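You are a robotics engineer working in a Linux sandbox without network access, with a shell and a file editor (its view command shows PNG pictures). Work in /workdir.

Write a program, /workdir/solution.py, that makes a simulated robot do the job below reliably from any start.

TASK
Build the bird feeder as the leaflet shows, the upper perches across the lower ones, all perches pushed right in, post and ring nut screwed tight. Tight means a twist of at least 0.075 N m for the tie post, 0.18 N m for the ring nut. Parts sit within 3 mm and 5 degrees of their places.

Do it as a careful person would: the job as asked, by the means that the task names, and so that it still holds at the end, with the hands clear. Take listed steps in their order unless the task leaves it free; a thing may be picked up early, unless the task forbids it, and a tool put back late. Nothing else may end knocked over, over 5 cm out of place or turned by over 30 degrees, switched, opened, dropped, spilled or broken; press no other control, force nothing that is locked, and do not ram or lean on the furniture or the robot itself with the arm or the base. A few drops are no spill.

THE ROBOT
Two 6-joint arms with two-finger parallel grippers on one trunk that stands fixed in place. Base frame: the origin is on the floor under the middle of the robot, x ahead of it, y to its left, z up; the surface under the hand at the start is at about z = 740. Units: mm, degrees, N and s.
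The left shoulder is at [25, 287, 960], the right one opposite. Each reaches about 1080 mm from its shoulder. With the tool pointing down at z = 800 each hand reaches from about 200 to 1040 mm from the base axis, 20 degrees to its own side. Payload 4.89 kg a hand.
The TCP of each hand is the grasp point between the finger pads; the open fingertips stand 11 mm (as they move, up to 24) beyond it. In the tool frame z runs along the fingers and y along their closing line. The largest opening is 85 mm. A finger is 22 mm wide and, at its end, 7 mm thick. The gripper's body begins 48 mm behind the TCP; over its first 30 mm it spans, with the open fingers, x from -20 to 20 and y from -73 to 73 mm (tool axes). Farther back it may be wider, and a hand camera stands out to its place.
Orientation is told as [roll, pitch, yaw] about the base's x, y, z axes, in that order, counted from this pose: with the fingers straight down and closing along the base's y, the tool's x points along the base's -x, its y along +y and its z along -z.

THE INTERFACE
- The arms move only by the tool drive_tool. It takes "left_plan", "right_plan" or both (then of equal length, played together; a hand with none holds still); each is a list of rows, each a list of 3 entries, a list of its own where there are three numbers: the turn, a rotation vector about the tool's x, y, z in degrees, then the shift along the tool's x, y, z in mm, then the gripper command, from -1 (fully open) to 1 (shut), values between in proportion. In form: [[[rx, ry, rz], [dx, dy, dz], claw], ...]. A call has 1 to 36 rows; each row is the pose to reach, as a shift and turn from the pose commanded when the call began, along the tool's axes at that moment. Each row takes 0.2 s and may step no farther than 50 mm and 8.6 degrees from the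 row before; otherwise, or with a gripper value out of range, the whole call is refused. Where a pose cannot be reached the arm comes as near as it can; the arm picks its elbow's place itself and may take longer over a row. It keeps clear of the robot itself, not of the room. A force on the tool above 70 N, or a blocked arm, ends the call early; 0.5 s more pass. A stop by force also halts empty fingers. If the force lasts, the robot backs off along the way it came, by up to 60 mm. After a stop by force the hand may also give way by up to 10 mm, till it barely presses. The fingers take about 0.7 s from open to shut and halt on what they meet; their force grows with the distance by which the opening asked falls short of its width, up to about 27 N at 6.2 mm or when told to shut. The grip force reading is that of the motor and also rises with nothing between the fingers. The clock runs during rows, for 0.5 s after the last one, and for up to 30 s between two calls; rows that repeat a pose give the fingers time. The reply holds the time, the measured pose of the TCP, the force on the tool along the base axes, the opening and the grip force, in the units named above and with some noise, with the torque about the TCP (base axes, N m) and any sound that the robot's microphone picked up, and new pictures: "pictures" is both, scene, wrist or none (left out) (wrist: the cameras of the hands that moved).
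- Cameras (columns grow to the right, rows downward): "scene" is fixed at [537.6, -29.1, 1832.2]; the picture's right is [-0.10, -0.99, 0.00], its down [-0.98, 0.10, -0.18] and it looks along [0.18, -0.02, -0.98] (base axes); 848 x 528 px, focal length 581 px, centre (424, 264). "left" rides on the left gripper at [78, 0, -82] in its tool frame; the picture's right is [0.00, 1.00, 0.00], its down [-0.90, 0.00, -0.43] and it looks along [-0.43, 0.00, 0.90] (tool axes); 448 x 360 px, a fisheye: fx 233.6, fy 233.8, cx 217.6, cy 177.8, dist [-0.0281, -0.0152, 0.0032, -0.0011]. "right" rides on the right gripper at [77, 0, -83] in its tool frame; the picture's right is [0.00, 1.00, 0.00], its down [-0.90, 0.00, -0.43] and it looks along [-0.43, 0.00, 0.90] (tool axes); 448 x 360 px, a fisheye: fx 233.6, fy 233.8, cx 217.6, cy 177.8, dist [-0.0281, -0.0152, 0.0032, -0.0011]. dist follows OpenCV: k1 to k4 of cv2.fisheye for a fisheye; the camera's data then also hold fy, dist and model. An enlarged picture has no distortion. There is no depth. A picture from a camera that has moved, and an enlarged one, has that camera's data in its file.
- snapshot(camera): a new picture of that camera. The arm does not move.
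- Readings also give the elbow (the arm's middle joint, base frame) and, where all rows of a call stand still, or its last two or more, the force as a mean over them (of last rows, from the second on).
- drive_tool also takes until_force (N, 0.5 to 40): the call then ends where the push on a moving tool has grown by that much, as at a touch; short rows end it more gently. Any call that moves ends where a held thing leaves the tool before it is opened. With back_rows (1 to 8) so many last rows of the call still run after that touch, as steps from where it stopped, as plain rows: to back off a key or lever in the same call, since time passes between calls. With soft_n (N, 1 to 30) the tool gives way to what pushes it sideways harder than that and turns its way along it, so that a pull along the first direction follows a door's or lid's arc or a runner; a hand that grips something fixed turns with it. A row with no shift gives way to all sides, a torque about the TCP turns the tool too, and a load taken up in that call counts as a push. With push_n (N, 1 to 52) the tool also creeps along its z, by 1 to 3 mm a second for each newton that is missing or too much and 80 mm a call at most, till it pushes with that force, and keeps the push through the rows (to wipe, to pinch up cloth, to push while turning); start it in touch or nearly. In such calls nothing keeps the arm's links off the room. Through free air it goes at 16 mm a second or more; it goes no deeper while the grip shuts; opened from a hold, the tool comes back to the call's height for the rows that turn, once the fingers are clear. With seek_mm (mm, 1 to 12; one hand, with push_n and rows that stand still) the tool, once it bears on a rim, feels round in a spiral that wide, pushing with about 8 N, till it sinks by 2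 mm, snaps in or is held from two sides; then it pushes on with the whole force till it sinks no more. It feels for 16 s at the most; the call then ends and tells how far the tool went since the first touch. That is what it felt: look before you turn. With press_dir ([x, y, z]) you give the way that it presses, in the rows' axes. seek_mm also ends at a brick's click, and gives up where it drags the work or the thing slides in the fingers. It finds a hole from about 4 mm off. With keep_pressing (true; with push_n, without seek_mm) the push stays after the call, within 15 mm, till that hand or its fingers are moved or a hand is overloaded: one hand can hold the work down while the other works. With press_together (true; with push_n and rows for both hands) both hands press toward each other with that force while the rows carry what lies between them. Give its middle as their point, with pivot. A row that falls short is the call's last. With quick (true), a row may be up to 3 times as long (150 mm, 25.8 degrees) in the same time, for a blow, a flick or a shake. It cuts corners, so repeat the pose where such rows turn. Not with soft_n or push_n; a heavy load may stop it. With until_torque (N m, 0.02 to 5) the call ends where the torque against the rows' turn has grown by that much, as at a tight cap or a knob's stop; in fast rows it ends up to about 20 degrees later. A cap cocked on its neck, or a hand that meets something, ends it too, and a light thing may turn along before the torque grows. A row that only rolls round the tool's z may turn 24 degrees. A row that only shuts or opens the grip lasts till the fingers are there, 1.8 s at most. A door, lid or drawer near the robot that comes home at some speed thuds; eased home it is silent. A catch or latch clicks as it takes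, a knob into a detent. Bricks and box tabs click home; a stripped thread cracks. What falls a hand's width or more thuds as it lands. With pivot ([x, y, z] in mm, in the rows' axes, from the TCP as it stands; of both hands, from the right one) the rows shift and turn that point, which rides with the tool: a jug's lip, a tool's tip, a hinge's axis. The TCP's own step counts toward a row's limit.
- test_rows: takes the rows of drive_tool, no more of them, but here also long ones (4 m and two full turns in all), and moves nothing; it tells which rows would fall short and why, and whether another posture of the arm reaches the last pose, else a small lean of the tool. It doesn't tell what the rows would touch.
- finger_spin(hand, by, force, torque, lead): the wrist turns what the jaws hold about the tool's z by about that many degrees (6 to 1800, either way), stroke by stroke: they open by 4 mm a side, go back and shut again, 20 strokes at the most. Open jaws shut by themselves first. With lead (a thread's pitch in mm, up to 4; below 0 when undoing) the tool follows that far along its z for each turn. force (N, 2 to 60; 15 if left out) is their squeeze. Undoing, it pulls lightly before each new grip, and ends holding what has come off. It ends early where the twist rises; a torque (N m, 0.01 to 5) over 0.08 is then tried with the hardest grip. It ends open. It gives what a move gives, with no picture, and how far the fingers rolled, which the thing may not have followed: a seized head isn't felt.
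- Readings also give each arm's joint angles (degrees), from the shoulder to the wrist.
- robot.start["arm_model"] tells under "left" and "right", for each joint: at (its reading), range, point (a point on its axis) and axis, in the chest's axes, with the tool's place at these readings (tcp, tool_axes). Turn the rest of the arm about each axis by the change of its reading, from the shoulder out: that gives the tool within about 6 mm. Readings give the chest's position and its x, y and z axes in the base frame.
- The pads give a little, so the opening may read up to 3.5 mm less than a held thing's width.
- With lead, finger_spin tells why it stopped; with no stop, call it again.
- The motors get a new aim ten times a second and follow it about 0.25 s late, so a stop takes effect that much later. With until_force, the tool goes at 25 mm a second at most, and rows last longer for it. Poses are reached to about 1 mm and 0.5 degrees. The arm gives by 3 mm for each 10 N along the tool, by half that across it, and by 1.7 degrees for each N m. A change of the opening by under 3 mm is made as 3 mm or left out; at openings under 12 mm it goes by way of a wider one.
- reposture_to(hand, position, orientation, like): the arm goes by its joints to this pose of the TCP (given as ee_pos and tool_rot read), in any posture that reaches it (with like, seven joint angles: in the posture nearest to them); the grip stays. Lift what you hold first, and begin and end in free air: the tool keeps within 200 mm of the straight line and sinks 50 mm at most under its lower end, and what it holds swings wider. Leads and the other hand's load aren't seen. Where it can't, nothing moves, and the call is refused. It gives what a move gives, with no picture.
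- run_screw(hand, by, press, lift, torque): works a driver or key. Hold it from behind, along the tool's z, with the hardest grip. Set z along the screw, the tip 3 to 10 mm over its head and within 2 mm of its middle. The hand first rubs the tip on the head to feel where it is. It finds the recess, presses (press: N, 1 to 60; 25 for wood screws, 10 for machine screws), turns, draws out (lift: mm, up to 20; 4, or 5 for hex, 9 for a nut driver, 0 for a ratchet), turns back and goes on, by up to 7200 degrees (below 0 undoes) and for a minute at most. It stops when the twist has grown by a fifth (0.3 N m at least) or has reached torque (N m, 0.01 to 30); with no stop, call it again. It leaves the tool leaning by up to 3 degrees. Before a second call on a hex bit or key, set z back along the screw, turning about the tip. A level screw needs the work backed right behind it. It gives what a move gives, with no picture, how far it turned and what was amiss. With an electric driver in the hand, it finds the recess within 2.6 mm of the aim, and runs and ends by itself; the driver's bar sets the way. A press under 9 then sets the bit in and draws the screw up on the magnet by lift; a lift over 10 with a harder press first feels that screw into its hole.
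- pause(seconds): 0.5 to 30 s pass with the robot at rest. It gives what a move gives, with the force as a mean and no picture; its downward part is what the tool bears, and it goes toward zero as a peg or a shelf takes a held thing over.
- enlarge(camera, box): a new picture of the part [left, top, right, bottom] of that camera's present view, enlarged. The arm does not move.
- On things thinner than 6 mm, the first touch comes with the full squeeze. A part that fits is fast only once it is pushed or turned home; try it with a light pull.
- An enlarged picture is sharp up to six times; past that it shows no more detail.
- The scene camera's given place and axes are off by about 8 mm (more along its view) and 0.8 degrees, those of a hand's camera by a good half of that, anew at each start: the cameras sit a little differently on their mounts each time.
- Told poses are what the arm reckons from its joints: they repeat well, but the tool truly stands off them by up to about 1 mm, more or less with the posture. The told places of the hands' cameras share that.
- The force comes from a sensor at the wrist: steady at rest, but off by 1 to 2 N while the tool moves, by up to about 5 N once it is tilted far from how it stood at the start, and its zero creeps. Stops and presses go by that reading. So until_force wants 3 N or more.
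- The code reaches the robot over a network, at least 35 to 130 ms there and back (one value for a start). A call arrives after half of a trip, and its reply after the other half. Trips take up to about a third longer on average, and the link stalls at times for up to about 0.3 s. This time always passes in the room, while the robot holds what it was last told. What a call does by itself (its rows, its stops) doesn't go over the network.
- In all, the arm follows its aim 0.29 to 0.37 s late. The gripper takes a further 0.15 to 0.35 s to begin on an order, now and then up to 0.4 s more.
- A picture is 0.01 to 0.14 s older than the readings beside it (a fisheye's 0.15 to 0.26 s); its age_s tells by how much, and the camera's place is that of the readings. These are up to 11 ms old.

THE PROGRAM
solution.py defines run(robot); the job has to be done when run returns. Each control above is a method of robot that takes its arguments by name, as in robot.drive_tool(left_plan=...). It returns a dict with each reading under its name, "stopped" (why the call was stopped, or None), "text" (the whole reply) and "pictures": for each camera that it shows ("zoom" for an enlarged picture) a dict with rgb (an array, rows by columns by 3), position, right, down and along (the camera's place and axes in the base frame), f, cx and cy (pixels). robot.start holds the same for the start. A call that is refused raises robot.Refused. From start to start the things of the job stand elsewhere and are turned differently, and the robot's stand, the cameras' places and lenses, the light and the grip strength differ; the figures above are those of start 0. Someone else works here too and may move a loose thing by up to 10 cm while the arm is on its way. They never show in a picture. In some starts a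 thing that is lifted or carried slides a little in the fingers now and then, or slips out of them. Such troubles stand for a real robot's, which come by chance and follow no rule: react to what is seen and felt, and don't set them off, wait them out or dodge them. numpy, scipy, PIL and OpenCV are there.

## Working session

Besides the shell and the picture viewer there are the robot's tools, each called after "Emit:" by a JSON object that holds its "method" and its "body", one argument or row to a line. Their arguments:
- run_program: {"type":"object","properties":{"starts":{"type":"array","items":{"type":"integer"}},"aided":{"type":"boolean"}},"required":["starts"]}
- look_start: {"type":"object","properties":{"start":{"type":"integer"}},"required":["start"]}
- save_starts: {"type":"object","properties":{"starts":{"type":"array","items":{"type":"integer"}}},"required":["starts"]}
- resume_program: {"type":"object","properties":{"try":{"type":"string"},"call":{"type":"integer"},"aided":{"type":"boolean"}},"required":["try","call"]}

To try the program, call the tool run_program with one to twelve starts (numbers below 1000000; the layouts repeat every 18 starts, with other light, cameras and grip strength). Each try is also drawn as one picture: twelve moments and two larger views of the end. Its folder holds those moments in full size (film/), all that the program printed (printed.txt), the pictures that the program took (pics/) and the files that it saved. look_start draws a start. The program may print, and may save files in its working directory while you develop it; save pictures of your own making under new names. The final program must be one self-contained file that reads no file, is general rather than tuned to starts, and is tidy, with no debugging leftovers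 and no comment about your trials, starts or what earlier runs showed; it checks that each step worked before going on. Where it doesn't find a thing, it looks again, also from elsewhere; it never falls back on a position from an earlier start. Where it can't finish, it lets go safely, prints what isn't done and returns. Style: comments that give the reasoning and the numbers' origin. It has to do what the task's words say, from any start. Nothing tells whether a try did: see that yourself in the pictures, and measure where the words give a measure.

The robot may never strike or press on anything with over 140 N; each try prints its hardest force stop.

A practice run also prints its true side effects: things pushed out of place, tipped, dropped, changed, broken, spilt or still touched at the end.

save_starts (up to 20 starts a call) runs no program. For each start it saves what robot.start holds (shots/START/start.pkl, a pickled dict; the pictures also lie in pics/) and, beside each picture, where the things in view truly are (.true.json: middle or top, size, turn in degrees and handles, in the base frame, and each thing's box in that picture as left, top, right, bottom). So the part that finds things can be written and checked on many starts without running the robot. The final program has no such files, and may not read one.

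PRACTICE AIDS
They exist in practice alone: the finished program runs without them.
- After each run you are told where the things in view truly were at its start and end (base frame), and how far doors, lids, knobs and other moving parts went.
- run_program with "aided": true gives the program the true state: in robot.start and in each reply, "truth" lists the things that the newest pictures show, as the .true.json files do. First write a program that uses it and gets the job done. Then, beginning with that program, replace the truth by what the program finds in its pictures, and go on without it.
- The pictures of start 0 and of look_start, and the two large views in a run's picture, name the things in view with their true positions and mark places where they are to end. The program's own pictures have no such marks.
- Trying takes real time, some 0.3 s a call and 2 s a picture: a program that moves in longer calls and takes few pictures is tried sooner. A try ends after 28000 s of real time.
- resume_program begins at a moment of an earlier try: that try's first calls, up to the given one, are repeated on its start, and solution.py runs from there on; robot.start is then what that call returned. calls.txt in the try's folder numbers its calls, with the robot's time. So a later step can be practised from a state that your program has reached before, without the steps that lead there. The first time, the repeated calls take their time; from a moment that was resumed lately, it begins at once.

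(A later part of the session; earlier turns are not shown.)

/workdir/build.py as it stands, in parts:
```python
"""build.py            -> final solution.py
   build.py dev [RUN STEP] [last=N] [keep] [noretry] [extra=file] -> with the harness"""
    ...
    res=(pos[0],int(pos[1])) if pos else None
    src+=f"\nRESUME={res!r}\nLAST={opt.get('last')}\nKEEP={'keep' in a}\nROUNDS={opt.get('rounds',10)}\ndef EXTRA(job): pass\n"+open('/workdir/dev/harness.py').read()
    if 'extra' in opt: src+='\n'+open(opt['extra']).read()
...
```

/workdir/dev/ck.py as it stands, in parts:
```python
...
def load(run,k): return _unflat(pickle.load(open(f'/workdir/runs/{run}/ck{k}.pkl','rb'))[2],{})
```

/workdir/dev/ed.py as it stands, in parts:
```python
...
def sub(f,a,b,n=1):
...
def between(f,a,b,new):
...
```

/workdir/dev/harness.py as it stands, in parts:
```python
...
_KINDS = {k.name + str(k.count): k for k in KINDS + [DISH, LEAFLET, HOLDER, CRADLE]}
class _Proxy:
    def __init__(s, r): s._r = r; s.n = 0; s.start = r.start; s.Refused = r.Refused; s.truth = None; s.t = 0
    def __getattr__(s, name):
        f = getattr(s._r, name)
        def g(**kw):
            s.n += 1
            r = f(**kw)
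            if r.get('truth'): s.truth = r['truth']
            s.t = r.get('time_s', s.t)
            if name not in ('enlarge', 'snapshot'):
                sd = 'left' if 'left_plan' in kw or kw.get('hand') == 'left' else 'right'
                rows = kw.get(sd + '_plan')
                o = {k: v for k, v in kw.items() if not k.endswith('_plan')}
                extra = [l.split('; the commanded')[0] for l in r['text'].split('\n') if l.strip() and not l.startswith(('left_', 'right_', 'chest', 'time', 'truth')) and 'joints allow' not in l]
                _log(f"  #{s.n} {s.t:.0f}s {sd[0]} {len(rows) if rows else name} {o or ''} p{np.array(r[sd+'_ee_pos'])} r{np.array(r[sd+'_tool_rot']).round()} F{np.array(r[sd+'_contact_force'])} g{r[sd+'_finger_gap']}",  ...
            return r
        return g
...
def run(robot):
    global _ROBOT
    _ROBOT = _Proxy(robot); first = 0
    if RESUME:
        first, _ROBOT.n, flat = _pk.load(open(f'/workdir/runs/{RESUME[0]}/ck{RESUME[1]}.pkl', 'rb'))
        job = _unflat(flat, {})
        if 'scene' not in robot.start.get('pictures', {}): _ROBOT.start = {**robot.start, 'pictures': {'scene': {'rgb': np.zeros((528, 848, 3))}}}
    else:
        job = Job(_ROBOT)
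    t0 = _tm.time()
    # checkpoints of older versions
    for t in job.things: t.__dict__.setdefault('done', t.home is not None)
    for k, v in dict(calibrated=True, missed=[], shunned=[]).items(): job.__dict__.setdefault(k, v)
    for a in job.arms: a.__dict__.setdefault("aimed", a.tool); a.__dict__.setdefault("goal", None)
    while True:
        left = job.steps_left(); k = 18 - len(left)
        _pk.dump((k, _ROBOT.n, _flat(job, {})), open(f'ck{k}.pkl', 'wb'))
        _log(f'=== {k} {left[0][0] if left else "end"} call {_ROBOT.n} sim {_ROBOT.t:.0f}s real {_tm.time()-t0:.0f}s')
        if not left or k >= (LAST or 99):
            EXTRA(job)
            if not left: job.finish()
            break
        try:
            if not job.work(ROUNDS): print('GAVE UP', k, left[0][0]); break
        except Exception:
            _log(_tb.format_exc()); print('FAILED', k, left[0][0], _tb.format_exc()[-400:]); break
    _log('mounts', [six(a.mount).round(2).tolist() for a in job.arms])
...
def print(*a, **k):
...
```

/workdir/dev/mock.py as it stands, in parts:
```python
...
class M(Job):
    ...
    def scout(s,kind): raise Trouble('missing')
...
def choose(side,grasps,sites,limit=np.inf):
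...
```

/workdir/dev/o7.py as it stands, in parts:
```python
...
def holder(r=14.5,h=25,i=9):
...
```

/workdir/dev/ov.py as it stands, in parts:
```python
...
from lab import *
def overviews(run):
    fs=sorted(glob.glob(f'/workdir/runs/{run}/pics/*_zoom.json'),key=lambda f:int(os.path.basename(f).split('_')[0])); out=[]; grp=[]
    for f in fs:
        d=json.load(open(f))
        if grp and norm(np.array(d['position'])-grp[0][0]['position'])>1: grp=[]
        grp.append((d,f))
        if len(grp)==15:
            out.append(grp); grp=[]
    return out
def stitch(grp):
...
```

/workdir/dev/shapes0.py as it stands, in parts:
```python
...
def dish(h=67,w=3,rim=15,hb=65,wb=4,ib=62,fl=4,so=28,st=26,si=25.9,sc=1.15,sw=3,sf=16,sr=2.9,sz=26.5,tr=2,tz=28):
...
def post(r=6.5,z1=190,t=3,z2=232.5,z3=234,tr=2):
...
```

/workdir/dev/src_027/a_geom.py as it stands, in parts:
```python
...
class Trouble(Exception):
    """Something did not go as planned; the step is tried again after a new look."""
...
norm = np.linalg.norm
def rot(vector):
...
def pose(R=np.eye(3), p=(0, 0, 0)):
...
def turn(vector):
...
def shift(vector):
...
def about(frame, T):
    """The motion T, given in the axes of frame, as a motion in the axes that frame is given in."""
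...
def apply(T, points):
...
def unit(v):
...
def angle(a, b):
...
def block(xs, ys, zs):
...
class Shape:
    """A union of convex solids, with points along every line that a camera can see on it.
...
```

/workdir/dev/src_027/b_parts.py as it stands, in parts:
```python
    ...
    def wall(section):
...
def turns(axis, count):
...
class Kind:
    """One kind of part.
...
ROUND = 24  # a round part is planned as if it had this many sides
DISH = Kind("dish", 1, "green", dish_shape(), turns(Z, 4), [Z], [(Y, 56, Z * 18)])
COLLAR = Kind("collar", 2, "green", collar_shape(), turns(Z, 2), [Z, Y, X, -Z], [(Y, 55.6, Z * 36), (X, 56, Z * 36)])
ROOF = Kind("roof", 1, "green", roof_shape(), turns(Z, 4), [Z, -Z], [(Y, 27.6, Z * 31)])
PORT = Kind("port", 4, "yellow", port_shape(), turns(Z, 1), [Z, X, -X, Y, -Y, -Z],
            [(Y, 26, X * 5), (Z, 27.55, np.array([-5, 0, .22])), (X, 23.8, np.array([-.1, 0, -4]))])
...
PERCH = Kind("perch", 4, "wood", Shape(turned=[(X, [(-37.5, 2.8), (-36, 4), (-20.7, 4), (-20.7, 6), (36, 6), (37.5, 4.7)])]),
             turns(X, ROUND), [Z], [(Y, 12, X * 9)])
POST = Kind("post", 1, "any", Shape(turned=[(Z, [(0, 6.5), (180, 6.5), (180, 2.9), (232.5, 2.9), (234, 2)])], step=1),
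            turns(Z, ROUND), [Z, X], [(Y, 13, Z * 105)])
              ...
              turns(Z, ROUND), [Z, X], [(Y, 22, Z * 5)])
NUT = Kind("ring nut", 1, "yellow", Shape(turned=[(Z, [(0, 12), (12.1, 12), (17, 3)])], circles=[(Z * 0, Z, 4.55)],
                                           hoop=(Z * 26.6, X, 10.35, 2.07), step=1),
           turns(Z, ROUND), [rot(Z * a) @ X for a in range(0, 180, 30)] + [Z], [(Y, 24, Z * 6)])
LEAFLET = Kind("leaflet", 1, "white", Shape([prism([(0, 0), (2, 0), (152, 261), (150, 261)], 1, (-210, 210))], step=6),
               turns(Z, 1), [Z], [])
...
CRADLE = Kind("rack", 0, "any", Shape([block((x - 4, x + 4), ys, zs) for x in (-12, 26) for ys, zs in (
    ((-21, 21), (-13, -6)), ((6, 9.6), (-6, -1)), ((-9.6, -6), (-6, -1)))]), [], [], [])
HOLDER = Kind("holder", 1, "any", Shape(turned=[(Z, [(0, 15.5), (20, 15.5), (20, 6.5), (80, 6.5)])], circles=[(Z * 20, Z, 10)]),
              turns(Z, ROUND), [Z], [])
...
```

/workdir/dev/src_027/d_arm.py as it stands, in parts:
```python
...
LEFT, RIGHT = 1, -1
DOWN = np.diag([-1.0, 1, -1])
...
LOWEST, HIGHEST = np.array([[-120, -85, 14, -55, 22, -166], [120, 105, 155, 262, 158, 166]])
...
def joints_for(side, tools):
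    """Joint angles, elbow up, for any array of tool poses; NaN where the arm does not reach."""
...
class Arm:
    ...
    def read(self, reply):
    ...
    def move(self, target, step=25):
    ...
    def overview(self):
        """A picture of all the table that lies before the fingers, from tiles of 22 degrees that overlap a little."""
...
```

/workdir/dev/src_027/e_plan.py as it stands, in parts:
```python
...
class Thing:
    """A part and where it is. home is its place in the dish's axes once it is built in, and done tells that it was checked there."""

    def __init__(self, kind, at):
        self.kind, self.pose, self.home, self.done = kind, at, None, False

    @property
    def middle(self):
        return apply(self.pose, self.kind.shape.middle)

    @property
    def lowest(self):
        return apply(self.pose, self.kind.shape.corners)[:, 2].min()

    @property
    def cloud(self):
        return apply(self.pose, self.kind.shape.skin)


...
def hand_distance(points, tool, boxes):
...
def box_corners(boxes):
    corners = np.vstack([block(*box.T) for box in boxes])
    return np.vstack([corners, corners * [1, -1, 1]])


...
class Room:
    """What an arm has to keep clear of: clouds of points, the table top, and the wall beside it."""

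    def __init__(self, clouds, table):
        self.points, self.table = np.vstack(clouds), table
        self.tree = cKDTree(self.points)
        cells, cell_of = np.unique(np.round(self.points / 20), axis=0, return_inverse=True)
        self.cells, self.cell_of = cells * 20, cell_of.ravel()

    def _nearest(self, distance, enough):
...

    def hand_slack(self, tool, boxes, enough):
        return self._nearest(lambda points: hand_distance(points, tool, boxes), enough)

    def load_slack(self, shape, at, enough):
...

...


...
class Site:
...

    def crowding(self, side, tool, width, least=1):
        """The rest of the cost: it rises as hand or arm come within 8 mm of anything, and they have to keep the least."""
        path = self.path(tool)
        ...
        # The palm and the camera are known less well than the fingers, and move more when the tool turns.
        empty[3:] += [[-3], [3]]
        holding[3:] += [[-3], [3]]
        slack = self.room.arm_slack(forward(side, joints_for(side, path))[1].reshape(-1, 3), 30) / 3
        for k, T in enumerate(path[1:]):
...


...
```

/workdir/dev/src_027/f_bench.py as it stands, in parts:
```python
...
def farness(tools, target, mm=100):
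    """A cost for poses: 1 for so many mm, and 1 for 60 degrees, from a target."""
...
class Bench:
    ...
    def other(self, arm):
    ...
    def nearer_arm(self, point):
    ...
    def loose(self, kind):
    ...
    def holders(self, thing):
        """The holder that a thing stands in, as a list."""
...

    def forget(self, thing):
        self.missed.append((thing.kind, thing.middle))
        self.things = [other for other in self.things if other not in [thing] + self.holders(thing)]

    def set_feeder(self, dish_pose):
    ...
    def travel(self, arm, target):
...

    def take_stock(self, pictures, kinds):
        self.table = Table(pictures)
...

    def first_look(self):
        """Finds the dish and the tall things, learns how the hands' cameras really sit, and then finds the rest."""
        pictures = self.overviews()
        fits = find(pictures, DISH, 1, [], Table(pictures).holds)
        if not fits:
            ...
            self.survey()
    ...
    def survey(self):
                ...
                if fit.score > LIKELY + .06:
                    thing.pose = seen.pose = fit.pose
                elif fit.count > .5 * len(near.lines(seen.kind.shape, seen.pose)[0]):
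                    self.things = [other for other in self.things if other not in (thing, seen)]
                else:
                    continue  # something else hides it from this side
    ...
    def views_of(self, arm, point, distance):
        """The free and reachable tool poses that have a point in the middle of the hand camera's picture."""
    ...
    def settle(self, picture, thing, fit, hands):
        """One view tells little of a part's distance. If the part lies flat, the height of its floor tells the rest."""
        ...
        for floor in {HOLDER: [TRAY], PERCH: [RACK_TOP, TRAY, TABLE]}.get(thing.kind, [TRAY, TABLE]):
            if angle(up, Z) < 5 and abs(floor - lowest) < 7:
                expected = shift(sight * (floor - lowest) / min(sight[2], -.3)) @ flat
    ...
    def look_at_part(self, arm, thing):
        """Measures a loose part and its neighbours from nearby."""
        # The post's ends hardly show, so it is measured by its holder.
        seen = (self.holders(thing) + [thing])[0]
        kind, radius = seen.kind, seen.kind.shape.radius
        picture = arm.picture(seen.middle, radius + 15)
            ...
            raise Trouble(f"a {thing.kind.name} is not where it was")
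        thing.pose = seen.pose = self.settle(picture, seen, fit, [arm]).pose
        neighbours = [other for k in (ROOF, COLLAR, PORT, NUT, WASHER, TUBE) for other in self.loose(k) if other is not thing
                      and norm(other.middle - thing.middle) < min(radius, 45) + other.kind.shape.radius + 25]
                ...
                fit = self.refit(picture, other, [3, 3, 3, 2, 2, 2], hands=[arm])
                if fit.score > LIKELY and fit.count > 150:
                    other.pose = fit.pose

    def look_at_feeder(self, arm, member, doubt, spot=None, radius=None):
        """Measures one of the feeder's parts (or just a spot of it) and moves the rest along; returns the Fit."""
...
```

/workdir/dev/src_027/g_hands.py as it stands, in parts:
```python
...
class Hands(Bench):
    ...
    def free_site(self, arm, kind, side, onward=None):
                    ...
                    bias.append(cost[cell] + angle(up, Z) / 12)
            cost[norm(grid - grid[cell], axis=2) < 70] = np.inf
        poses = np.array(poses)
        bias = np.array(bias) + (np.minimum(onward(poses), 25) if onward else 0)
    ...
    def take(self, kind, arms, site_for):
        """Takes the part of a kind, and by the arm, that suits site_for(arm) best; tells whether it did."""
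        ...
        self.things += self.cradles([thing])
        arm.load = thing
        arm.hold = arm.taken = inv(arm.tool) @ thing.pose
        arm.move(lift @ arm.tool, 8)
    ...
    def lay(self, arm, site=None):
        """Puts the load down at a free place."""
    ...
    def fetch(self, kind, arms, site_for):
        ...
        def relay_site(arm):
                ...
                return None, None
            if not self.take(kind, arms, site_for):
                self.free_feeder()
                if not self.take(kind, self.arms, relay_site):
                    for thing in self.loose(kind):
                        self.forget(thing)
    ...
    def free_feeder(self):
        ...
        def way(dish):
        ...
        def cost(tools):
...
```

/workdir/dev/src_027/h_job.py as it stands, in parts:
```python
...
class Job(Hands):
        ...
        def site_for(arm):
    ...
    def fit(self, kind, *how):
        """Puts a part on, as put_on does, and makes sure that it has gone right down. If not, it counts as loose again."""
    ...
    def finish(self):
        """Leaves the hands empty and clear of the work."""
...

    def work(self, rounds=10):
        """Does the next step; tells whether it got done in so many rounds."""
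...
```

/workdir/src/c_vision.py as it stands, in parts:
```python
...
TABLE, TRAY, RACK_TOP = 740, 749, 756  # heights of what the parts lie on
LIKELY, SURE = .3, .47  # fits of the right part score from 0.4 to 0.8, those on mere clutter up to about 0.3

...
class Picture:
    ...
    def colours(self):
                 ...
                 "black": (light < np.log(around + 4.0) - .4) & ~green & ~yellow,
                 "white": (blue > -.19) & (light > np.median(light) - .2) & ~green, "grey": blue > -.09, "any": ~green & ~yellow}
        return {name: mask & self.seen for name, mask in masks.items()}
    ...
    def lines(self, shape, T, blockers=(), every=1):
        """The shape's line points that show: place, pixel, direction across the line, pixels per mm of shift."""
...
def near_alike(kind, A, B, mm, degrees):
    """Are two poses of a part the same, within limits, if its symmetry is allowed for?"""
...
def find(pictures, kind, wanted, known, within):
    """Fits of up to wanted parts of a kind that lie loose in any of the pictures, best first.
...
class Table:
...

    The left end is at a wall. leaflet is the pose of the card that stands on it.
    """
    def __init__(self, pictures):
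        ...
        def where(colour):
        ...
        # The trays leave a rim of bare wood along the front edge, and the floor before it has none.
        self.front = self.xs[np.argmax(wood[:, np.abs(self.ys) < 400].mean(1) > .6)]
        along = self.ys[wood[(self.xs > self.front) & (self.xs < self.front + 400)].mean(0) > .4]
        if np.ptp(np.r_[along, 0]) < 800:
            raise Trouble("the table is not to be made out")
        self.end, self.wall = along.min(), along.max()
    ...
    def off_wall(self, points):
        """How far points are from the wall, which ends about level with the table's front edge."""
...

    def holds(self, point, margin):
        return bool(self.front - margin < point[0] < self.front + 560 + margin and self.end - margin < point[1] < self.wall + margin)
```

View /workdir/pics/m.png

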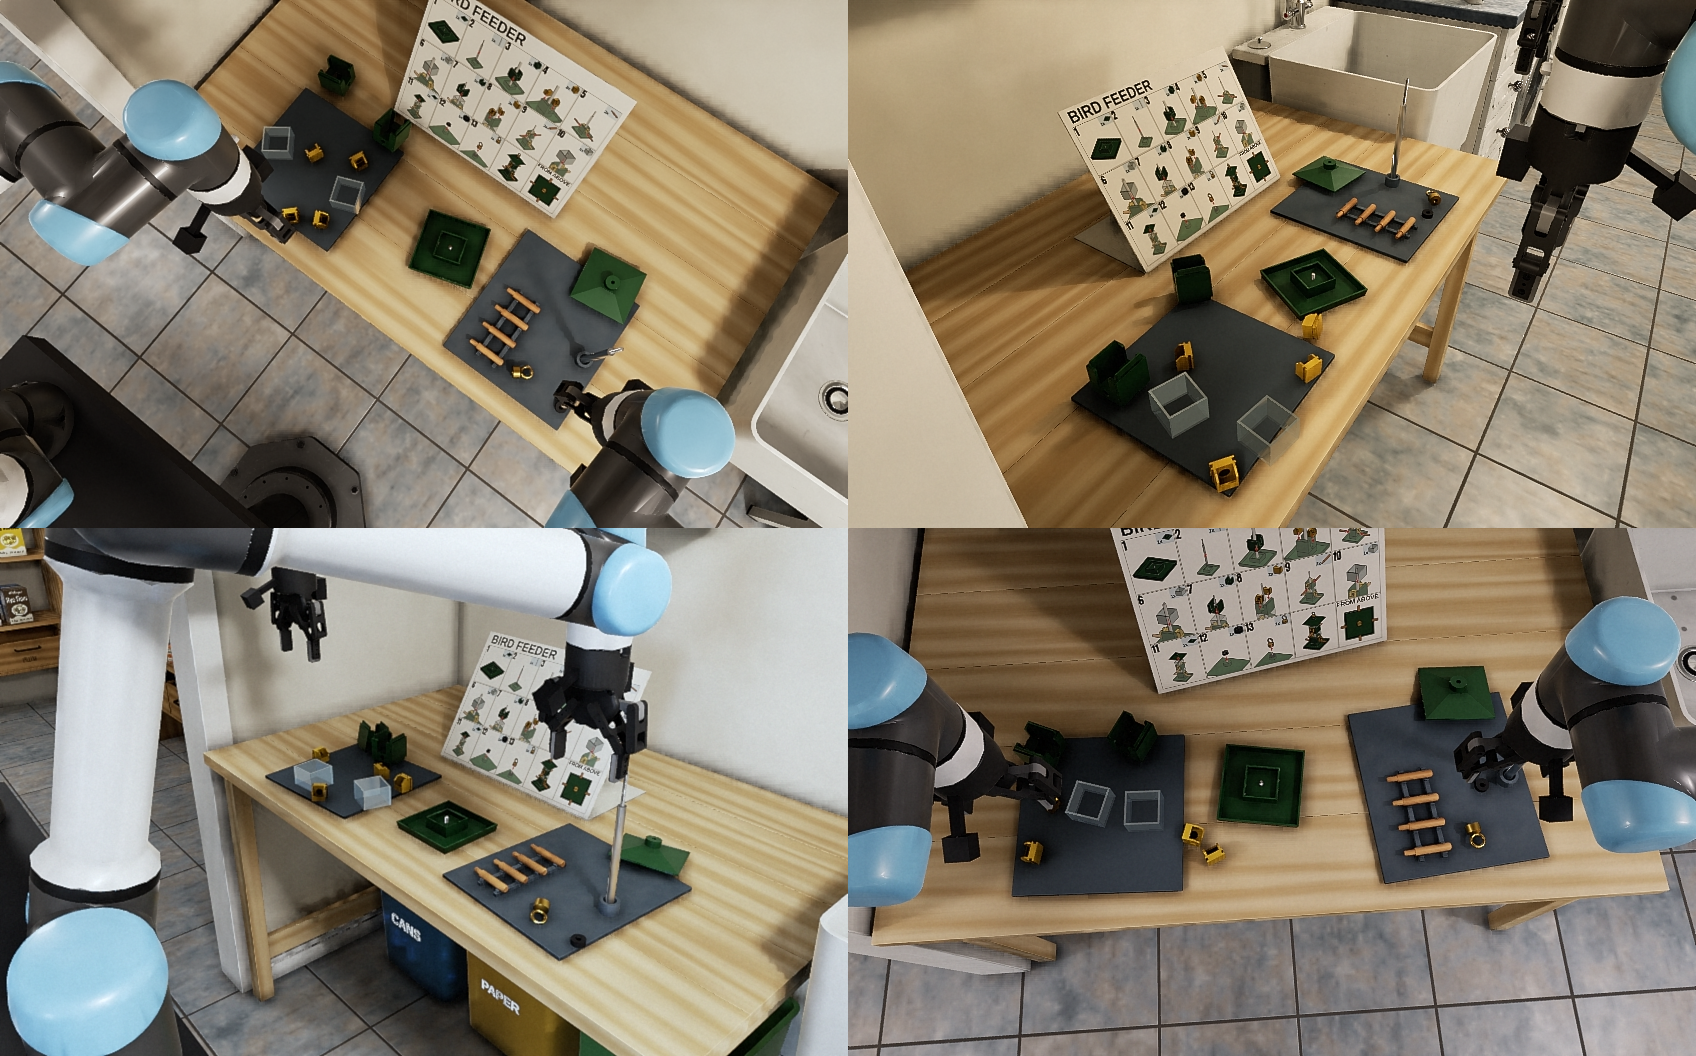

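```bash
cd /workdir && cat dev/ed.py && grep -n "HOLDER\|holders\|off_wall\|box_corners" src/*.py dev/harness.py dev/mock.py | cut -c1-190
```

```text
def _p(f): return '/workdir/'+f if '/' in f else f'/workdir/src/{f}.py'
def sub(f,a,b,n=1):
    f=_p(f); s=open(f).read(); assert s.count(a)>=1,(f,a); open(f,'w').write(s.replace(a,b) if n==0 else s.replace(a,b,n))
def between(f,a,b,new):
    f=_p(f); s=open(f).read(); i=s.index(a); j=s.index(b,i); open(f,'w').write(s[:i]+new+s[j:])
src/b_parts.py:77:HOLDER = Kind("holder", 1, "any", Shape(turned=[(Z, [(0, 15.5), (20, 15.5), (20, 6.5), (80, 6.5)])], circles=[(Z * 20, Z, 10)]),
src/c_vision.py:285:    floor = TRAY if kind is HOLDER else np.clip(lowest, TABLE, RACK_TOP + 10)
src/c_vision.py:438:    def off_wall(self, points):
src/e_plan.py:44:def box_corners(boxes):
src/e_plan.py:80:        return min(apart, balls[:, 2].min() - TRAY, self.table.off_wall(balls).min(), BALL + enough) - BALL
src/e_plan.py:139:            heights = T[:, 2, :3] @ box_corners(hand_boxes(width, width + OPEN)).T + T[:, 2, 3:]
src/e_plan.py:201:    strains[able] += np.where(np.minimum(balls[..., 2] - TRAY, site.room.table.off_wall(balls)).min((1, 2)) > BALL + 12, 0, np.inf)
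src/e_plan.py:219:    corners = box_corners(boxes)
src/e_plan.py:225:        least = min(room.hand_slack(tool, boxes, margin), room.arm_slack(balls, margin), room.table.off_wall(points).min())
src/f_bench.py:59:    def holders(self, thing):
src/f_bench.py:61:        return [holder for holder in self.loose(HOLDER) if thing.kind is POST and near_alike(POST, holder.pose, thing.pose, 15, 15)]
src/f_bench.py:65:        self.things = [other for other in self.things if other not in [thing] + self.holders(thing)]
src/f_bench.py:136:            for sought in (HOLDER, POST) if kind is POST else (kind,):
src/f_bench.py:142:                    self.things += [Thing(kind, fit.pose)] + [Thing(HOLDER, fit.pose)] * (sought is HOLDER)
src/f_bench.py:157:            seen = (self.holders(thing) + [thing])[0]
src/f_bench.py:237:                if {other.kind, thing.kind} != {POST, HOLDER}:
src/f_bench.py:254:        for floor in {HOLDER: [TRAY], PERCH: [RACK_TOP, TRAY, TABLE]}.get(thing.kind, [TRAY, TABLE]):
src/f_bench.py:265:        seen = (self.holders(thing) + [thing])[0]
src/g_hands.py:77:        holders = self.loose(HOLDER)
src/g_hands.py:78:        if kind is POST and holders and arm.load and arm.load.pose[2, 2] > .9:
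src/g_hands.py:79:            return Site([level(holders[0].pose) @ S for S in kind.alike], lift, self.room(arm, holders))
dev/harness.py:8:_KINDS = {k.name + str(k.count): k for k in KINDS + [DISH, LEAFLET, HOLDER, CRADLE]}
dev/harness.py:54:_NAMES = {id(k.shape): k.name for k in KINDS + [DISH, HOLDER]}
dev/mock.py:31:        s.things+=[Thing(HOLDER,T) for nm,T in F if nm=='holder']
```

```bash
cd /workdir/dev && cat > t2.py <<'E'
from ck import *
j=load('027_start118',17)
nut=j.loose(NUT)[0]
for name,z,x in (('site',[.9,.3,-.3],[-.3,-.1,-1]),):
    z=unit(np.array(z)); x=unit(np.array(x)-z*(np.array(x)@z)); R=np.c_[x,np.cross(z,x),z]
    c=j.dish.pose[:3,3]+Z*250
    T=pose(R,c-z*12)
    for M in (T@shift(-Z*65),T,shift(Z*20)@T): print(joints_for(RIGHT,M))
print(LOWEST,HIGHEST)
from ov import *
G=overviews('027_start118'); P=[stitch(g) for g in G[2:4]]
j=load('027_start118',1)
for a,p in zip(j.arms,P):
    R=rot(-Y*8)@DOWN; tool=pose(R,p.eye-R@a.camera[:3,3]); p.camera=about(tool,a.mount)@p.camera; p.eye=p.camera[:3,3]
known=[(t.kind.shape,t.pose) for t in j.things if t.kind in (LEAFLET,ROOF,COLLAR,PORT,NUT)]
import lab
r0=lab.recognise
def rec(*a):
    f=r0(*a); print(a[3].round(), f and (round(f.merit,2),apply(f.pose,a[1].shape.middle).round())); return f
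lab.recognise=rec
lab.find(P,PERCH,4,known,j.table.holds)
E
python3 t2.py
```

```text
[  6.1   25.2  129.1  226.37  78.25  -3.77]
[  7.81  32.84 118.94 223.95  79.88  -3.24]
[  7.81  30.17 118.77 221.1   79.88  -3.24]
[-120  -85   14  -55   22 -166] [120 105 155 262 158 166]
[ 811. -339.  755.] (np.float64(0.6), array([ 811., -338.,  760.]))
[ 768. -342.  755.] (np.float64(0.57), array([ 768., -340.,  760.]))
[746. 521. 755.] (np.float64(0.52), array([744., 520., 760.]))
[ 726. -344.  755.] (np.float64(0.6), array([ 726., -341.,  760.]))
```

```bash
cd /workdir && cat > dev/e1.py <<'E'
exec(open('/workdir/dev/ed.py').read())
# parts
between('b_parts','HOLDER = Kind','KINDS = ','''HOLDER = Kind("holder", 0, "any", Shape(turned=[(Z, [(0, 15.5), (20, 15.5)])]), [], [], [])
# The post's ends hardly show, so it is found and measured by its foot, with the holder round it.
FOOT = Kind("foot", 1, "any", Shape(turned=[(Z, [(0, 15.5), (20, 15.5), (20, 6.5), (80, 6.5)])], circles=[(Z * 20, Z, 10)]),
            turns(Z, ROUND), [Z], [])
''')
sub('b_parts','''           turns(Z, ROUND), [rot(Z * a) @ X for a in range(0, 180, 30)] + [Z], [(Y, 24, Z * 6)])''',
'''           turns(Z, ROUND), NUT_UPS, [(Y, 24, Z * 6)])''')
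sub('b_parts','''NUT = Kind(''','''# On its side the nut tips over onto its ring, the more the flatter that lies.
NUT_UPS = [rot(Z * roll) @ rot(Y * tip) @ X for roll, tip in ((0, 17), (22, 15), (-22, 15), (55, 5), (-55, 5), (90, 0))] + [Z]
NUT = Kind(''')
# vision
sub('c_vision','floor = TRAY if kind is HOLDER else','floor = TRAY if kind is FOOT else')
sub('c_vision','''    The left end is at a wall. leaflet''','''    The left end is at a wall, the right one at a sink. leaflet''')
sub('c_vision','''        self.front = self.xs[np.argmax(wood[:, np.abs(self.ys) < 400].mean(1) > .6)]
        along = self.ys[wood[(self.xs > self.front) & (self.xs < self.front + 400)].mean(0) > .4]
        if np.ptp(np.r_[along, 0]) < 800:
''','''        self.front = self.xs[np.argmax(where("tan")[:, np.abs(self.ys) < 400].mean(1) > .6)]
        along = self.ys[wood[(self.xs > self.front) & (self.xs < self.front + 400)].mean(0) > .4]
        if np.ptp(np.r_[along, 0]) < 800 or self.front > 800:
''')
sub('c_vision','''"grey": blue > -.09, "any": ~green & ~yellow}''','''"any": ~green & ~yellow,
                 "grey": blue > -.09, "tan": (red > 0) & (blue < -.09)}''')
between('c_vision','    def off_wall','    def holds','''    def off_ends(self, points):
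        """How far points are from the wall and the sink. Both end about level with the table's front edge."""
        x, y, z = np.moveaxis(points, -1, 0)
        return np.maximum(np.minimum(self.wall - y, np.maximum(y - self.end, z - SINK)), self.front - 40 - x)

''')
sub('c_vision','''        return bool(self.front - margin < point[0] < self.front + 560 + margin and self.end - margin < point[1] < self.wall + margin)''',
'''        """May a part lie at this point? Not right at the ends, whose lines would pass for a perch or a post."""
        x, y = point[:2]
        return bool(min(x - self.front, self.front + 560 - x, y - self.end - 50, self.wall - 50 - y) > -margin)''')
sub('c_vision','''LIKELY, SURE =''','''SINK = 950  # a little above the rim of the sink beside the table
LIKELY, SURE =''')
# planning
sub('e_plan','''    corners = np.vstack([block(*box.T) for box in boxes])
''','''    corners = boxes[:, np.indices((2, 2, 2)).reshape(3, 8).T, [0, 1, 2]].reshape(-1, 3)
''')
sub('e_plan','the table top, and the wall beside it','the table top, and what stands at its ends')
sub('e_plan','''        return self._nearest(lambda points: hand_distance(points, tool, boxes), enough)
''','''        aside = self.table.off_ends(apply(tool, box_corners(boxes))).min() - 15  # the table's ends are known to about that
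        return min(self._nearest(lambda points: hand_distance(points, tool, boxes), enough), aside)
''')
sub('e_plan','off_wall(balls)','off_ends(balls)',0)
sub('e_plan','room.table.off_wall(points).min())','room.table.off_ends(points).min())')
sub('e_plan','''    def crowding(self, side, tool, width, least=1):
        """The rest of the cost: it rises as hand or arm come within 8 mm of anything, and they have to keep the least."""''',
'''    def crowding(self, side, tool, width, least=1):
        """The rest of the cost: it rises as hand or arm come within 8 mm of anything, and they have to keep the least."""''')
sub('e_plan','''        empty[3:] += [[-3], [3]]
        holding[3:] += [[-3], [3]]
''','''        for boxes in (empty, holding):
            boxes[3:] += np.array([[-2], [2]]) * (1 + least)
''')
sub('e_plan','''    """A part and where it is. home is its place in the dish's axes once it is built in, and done tells that it was checked there."""

    def __init__(self, kind, at):
        self.kind, self.pose, self.home, self.done = kind, at, None, False
''','''    """A part and where it is; measured tells that it was seen from nearby as it lies.

    home is its place in the dish's axes once it is built in, and done tells that it was checked there.
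    """

    def __init__(self, kind, at):
        self.kind, self.pose, self.measured, self.home, self.done = kind, at, False, None, False
''')
# bench
sub('f_bench','''    def forget(self, thing):''','''    def sign_of(self, thing):
        """What a loose thing is measured by."""
        return Thing(FOOT, thing.pose) if self.holders(thing) else thing

    def relocate(self, thing, at):
        for moved in self.holders(thing) + [thing]:
            moved.pose = at

    def forget(self, thing):''')
between('f_bench','    def overviews','    def take_stock','''    def overviews(self, ahead=45):
        """A picture from each hand, held high over its half of the table; from another place each time.

        It begins 75 mm behind the camera, so it shows the table's front edge while that is less than this far ahead of it.
        The scene camera is not used: it may look so flatly that the parts hide each other.
        """
        pictures, R = [], rot(-Y * 8) @ DOWN  # leaning out, so that the fingers do not hide the far parts
        for arm in self.arms:
            eye = np.array([self.table.front + ahead if self.table else 590, arm.side * (240 - 90 * (self.surveys // 2 % 2)), 1220])
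            tool = pose(R, eye - R @ arm.camera[:3, 3])
            if self.table:
                self.travel(arm, tool)
            else:
                arm.move(tool, 40)  # from where the hands start this is upward, above all that stands on the table
            pictures.append(arm.overview())
        self.surveys += 1
        return pictures

''')
sub('f_bench','for sought in (HOLDER, POST)','for sought in (FOOT, POST)')
sub('f_bench','(sought is HOLDER)','(sought is FOOT)')
sub('f_bench','''        pictures = self.overviews()
        members =''','''        pictures = self.overviews(130 - 70 * (self.surveys % 2))
        members =''')
sub('f_bench','''            seen = (self.holders(thing) + [thing])[0]
            for picture''','''            seen = self.sign_of(thing)
            for picture''')
sub('f_bench','''                    thing.pose = seen.pose = fit.pose
                elif fit.count > .5 * len(near.lines(seen.kind.shape, seen.pose)[0]):
                    self.things = [other for other in self.things if other not in (thing, seen)]
''','''                    # What was measured from nearby is known better than from here, unless it has been moved since.
                    if not (thing.measured and near_alike(thing.kind, thing.pose, fit.pose, 4, 8)):
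                        self.relocate(thing, fit.pose)
                        thing.measured = False
                elif fit.count > .5 * len(near.lines(seen.kind.shape, seen.pose)[0]):
                    self.drop(thing)
''')
sub('f_bench','''    def forget(self, thing):
        self.missed.append((thing.kind, thing.middle))
        self.things = [other for other in self.things if other not in [thing] + self.holders(thing)]
''','''    def drop(self, thing):
        self.things = [other for other in self.things if other not in [thing] + self.holders(thing)]

    def forget(self, thing):
        self.missed.append((thing.kind, thing.middle))
        self.drop(thing)
''')
sub('f_bench','''if {other.kind, thing.kind} != {POST, HOLDER}:''','''if thing.kind is not FOOT or other.kind not in (POST, HOLDER):''')
sub('f_bench','{HOLDER: [TRAY], PERCH','{FOOT: [TRAY], PERCH')
sub('f_bench','''            if angle(up, Z) < 5 and abs(floor - lowest) < 7:''','''            if angle(up, Z) < max(5, 200 / shape.radius) and abs(floor - lowest) < 7:''')
sub('f_bench','''        # The post's ends hardly show, so it is measured by its holder.
        seen = (self.holders(thing) + [thing])[0]
''','''        seen = self.sign_of(thing)
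''')
sub('f_bench','''        thing.pose = seen.pose = self.settle(picture, seen, fit, [arm]).pose
''','''        self.relocate(thing, self.settle(picture, seen, fit, [arm]).pose)
        thing.measured = True
''')
sub('f_bench','''                if fit.score > LIKELY and fit.count > 150:
''','''                if fit.score > LIKELY and fit.count > 150 and not (other.measured and near_alike(other.kind, other.pose, fit.pose, 3, 6)):
''')
sub('f_bench','''    def look_at_feeder(''','''    def inspect(self, thing):
        """Goes to measure a loose part, from as steeply above it as there is room for."""
        arm = self.nearer_arm(thing.middle)
        views = self.views_of(arm, self.sign_of(thing).middle, 200)
        thing.measured = True  # if there is no view of it, it is known as well as it will be
        if len(views):
            self.travel(arm, views[(farness(views, arm.tool) - 8 * (views @ arm.camera)[:, 2, 2] ** 2).argmin()])
            self.look_at_part(arm, thing)

    def look_at_feeder(''')
# hands
sub('g_hands','''            cost[norm(grid - grid[cell], axis=2) < 70] = np.inf
''','''            # The last resort for a load is to set it down as it hangs under the hand, and leave it to topple.
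            for yaw in range(0, 360, 30) if arm.load else ():
                hanging = turn(Z * yaw) @ pose(DOWN) @ arm.hold
                poses.append(shift(grid[cell] + Z * (TRAY - apply(hanging, kind.shape.corners)[:, 2].min(initial=-26))) @ hanging)
                drops.append(shift(Z * (TABLE - TRAY) * table.bare[cell]))
                bias.append(cost[cell] + 40)
            cost[norm(grid - grid[cell], axis=2) < 70] = np.inf
''')
sub('g_hands','''        arm.load = thing
''','''        arm.load, thing.measured = thing, False
''')
sub('g_hands','''            if not self.take(kind, arms, site_for):
                self.free_feeder()
                if not self.take(kind, self.arms, relay_site):
''','''            taken = self.take(kind, arms, site_for)
            # Seen from afar, a part may seem to lie worse than it does.
            for thing in [thing for thing in self.loose(kind) if not thing.measured]:
                if not taken and thing in self.things:
                    self.free_feeder()
                    self.inspect(thing)
                    taken = self.take(kind, arms, site_for)
            if not taken:
                self.free_feeder()
                if not self.take(kind, self.arms, relay_site):
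''')
sub('dev/harness.py','[DISH, LEAFLET, HOLDER, CRADLE]','[DISH, LEAFLET, HOLDER, FOOT, CRADLE]'); sub('dev/harness.py','KINDS + [DISH, HOLDER]','KINDS + [DISH, FOOT]')
sub('dev/ck.py','[DISH, LEAFLET, HOLDER, CRADLE]}','[DISH, LEAFLET, HOLDER, FOOT, CRADLE]}; _KINDS["holder1"]=HOLDER')
sub('dev/harness.py',"t.__dict__.setdefault('done', t.home is not None)","t.__dict__.setdefault('measured', False)")
sub('dev/harness.py',"class _Proxy","_KINDS['holder1'] = HOLDER\nclass _Proxy")
sub('dev/harness.py',"            if not left: job.finish()\n            break","            if not left: job.finish()\n            break")
sub('dev/harness.py',"print('GAVE UP', k, left[0][0]); break","print('GAVE UP', k, left[0][0]); job.finish(); break")
E
python3 dev/e1.py && grep -n "def fetch" -A40 src/g_hands.py
```

```text
147:    def fetch(self, kind, arms, site_for):
148-        """Gets a part into one of the given hands, held so that it suits site_for(arm); returns the arm and the plan.
149-
150-        A part that lies badly for that is first laid down in a better way, and both are None.
151-        """
152-        def relay_site(arm):
153-            return self.free_site(arm, kind, arms[0].side, lambda poses: np.min(
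154-                [handiness(hand.side, grasps_of(kind), site_for(hand), poses) for hand in arms], axis=0))
155-
156-        if not any(arm.load for arm in self.arms):
157-            if not self.loose(kind):
158-                self.free_feeder()
159-                self.scout(kind)
160-                return None, None
161-            taken = self.take(kind, arms, site_for)
162-            # Seen from afar, a part may seem to lie worse than it does.
163-            for thing in [thing for thing in self.loose(kind) if not thing.measured]:
164-                if not taken and thing in self.things:
165-                    self.free_feeder()
166-                    self.inspect(thing)
167-                    taken = self.take(kind, arms, site_for)
168-            if not taken:
169-                self.free_feeder()
170-                if not self.take(kind, self.arms, relay_site):
171-                    for thing in self.loose(kind):
172-                        self.forget(thing)
173-                    raise Trouble(f"no {kind.name} can be taken")
174-        arm = self.left if self.left.load else self.right
175-        plan = arm in arms and arm.load.kind is kind and choose(arm.side, arm.grasp, [site_for(arm)])
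176-        if plan:
177-            return arm, plan
178-        self.free_feeder()
179-        self.lay(arm, relay_site(arm) if arm.load.kind is kind else None)
180-        return None, None
181-
182-    # -- the feeder as a whole
183-
184-    def free_feeder(self):
185-        if self.steadying:
186-            self.let_go(self.steadying)
187-
```

```bash
cd /workdir && cat > dev/e1.py <<'E'
exec(open('/workdir/dev/ed.py').read())
between('g_hands','''        if not any(arm.load for arm in self.arms):
            if not self.loose''','''    # -- the feeder as a whole''','''        steadying = self.steadying
        if not any(arm.load for arm in self.arms) and not self.take(kind, arms, site_for):
            self.free_feeder()
            if not self.loose(kind):
                self.scout(kind)
            # Seen from afar, a part may seem to lie worse than it does.
            rough = [thing for thing in self.loose(kind) if not thing.measured]
            for thing in rough:
                self.inspect(thing)
            if rough:
                return None, None
            if not self.take(kind, self.arms, relay_site):
                for thing in self.loose(kind):
                    self.forget(thing)
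                raise Trouble(f"no {kind.name} can be taken")
        arm = self.left if self.left.load else self.right
        plan = self.steadying is steadying and arm in arms and arm.load.kind is kind and choose(arm.side, arm.grasp, [site_for(arm)])
        if plan:
            return arm, plan
        self.free_feeder()
        self.lay(arm, relay_site(arm) if arm.load.kind is kind else None)
        return None, None

''')
sub('g_hands','''A part that lies badly for that is first laid down in a better way, and both are None.''','''Both are None if a part first had to be sought, measured, or laid down in a better way.''')
sub('h_job','def work(self, rounds=10)','def work(self, rounds=14)')
sub('build.py'.replace('build','./build'),"opt.get('rounds',10)","opt.get('rounds',14)")
E
python3 dev/e1.py && python3 build.py dev last=1 && python3 -c "import solution" ; rm -f log.txt; cat dev/mock.py | head -60
```

```text
"""planning only: a kinematic robot and perfect looks"""
from lab import *
import traceback, lab
lab._log=lambda *a:None
K={k.name:k for k in KINDS+[DISH,LEAFLET]}; K['holder']=POST
class Rob:
    class Refused(Exception): pass
    def __init__(s,n):
        s.start=pickle.load(open(f'../shots/{n}/start.pkl','rb')); s.rep={k:v for k,v in s.start.items() if k!='pictures'}; s.rows=0; s.calls=0
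    def drive_tool(s,**kw):
        nm='left' if 'left_plan' in kw else 'right'; sd=1 if nm=='left' else -1; s.calls+=1
        T0=pose(Rotation.from_euler('xyz',s.rep[nm+'_tool_rot'],degrees=True).as_matrix()@DOWN,s.rep[nm+'_ee_pos']); P=T0
        for r,d,c in kw[nm+'_plan']:
            T=T0@pose(rot(r),d); D=six(inv(P)@T); s.rows+=1
            assert norm(D[:3])<=50 and norm(D[3:])<=8.6,D
            P=T
            if np.isnan(joints_for(sd,T)[0]): s.out=getattr(s,'out',0)+1
        if kw.get('until_force') and s.job:
            a=s.job.left if sd==1 else s.job.right
            if a.load and a.load.home is None:
                low=apply(T@a.hold,a.load.kind.shape.corners)[:,2].min()
                if low<746: T=shift(Z*(746-low))@T
        g=(1-c)*42.5
        s.rep.update({nm+'_ee_pos':T[:3,3],nm+'_tool_rot':Rotation.from_matrix(T[:3,:3]@DOWN).as_euler('xyz',degrees=True),nm+'_finger_gap':g if g>0 else s.w[nm],'stopped':None})
        return dict(s.rep)
    def finger_spin(s,**k): return {**s.rep,"stopped":"torque asked for","text":""}
class M(Job):
    def first_look(s):
        for arm in s.arms: arm.move(parking(arm),40)
        F=pickle.load(open(f'../data/found{s.n}.pkl','rb')); s.things=[Thing(K[nm],T) for nm,T in F]
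        s.things+=[Thing(HOLDER,T) for nm,T in F if nm=='holder']
        s.dish=s.things[0]; s.dish.pose=level(s.dish.pose); s.dish.pose[2,3]=740; s.dish.home=np.eye(4)
        s.table=Table([scene(s.n).seen_from(pickle.load(open('../data/poses.pkl','rb'))[s.n][0])]*2)
        s.things=[t for t in s.things if t.kind is not LEAFLET]+[Thing(LEAFLET,s.table.leaflet)]; print(s.table.front,s.table.wall,six(s.table.leaflet)[[0,1,5]].round(),end=' ')
        s.calibrated=True
    def amiss(s,*a): return None
    def push_in(s,arm,*a): arm.move(s.aim(arm,Z*0))
    def scout(s,kind): raise Trouble('missing')
    def look_at_part(s,*a): pass
    def look_at_feeder(s,*a): pass
    def look_at_dish(s,*a): pass
    def look_at_load(s,*a): pass
    def close_on(s,arm,tool,width): s.robot.w[arm.name]=width; Job.close_on(s,arm,tool,width)
_choose=choose; last=[None]
def choose(side,grasps,sites,limit=np.inf):
    p=_choose(side,grasps,sites,limit)
    if p: costs.append(('LR'[side<0],p[0],len(sites),[round(angle(T[:3,2],-Z)) for T in p[2]]))
    return p
import lab; lab.choose=choose
import builtins
for n in map(int,sys.argv[1:]):
    r=Rob(n); r.w={}; j=M(r); j.n=n; r.job=j; line=[]; t00=time.time()
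    for _ in range(30):
        if not j.steps_left(): break
        if j.steps_left()[0][0]!=globals().get('name'): j.laid=[]
        name,step=j.steps_left()[0]
        costs=[]; t0=time.time(); pr=builtins.print
        try: step()
        except Trouble as e: line.append(f'{name}: {e}'); break
        finally: builtins.print=pr
```

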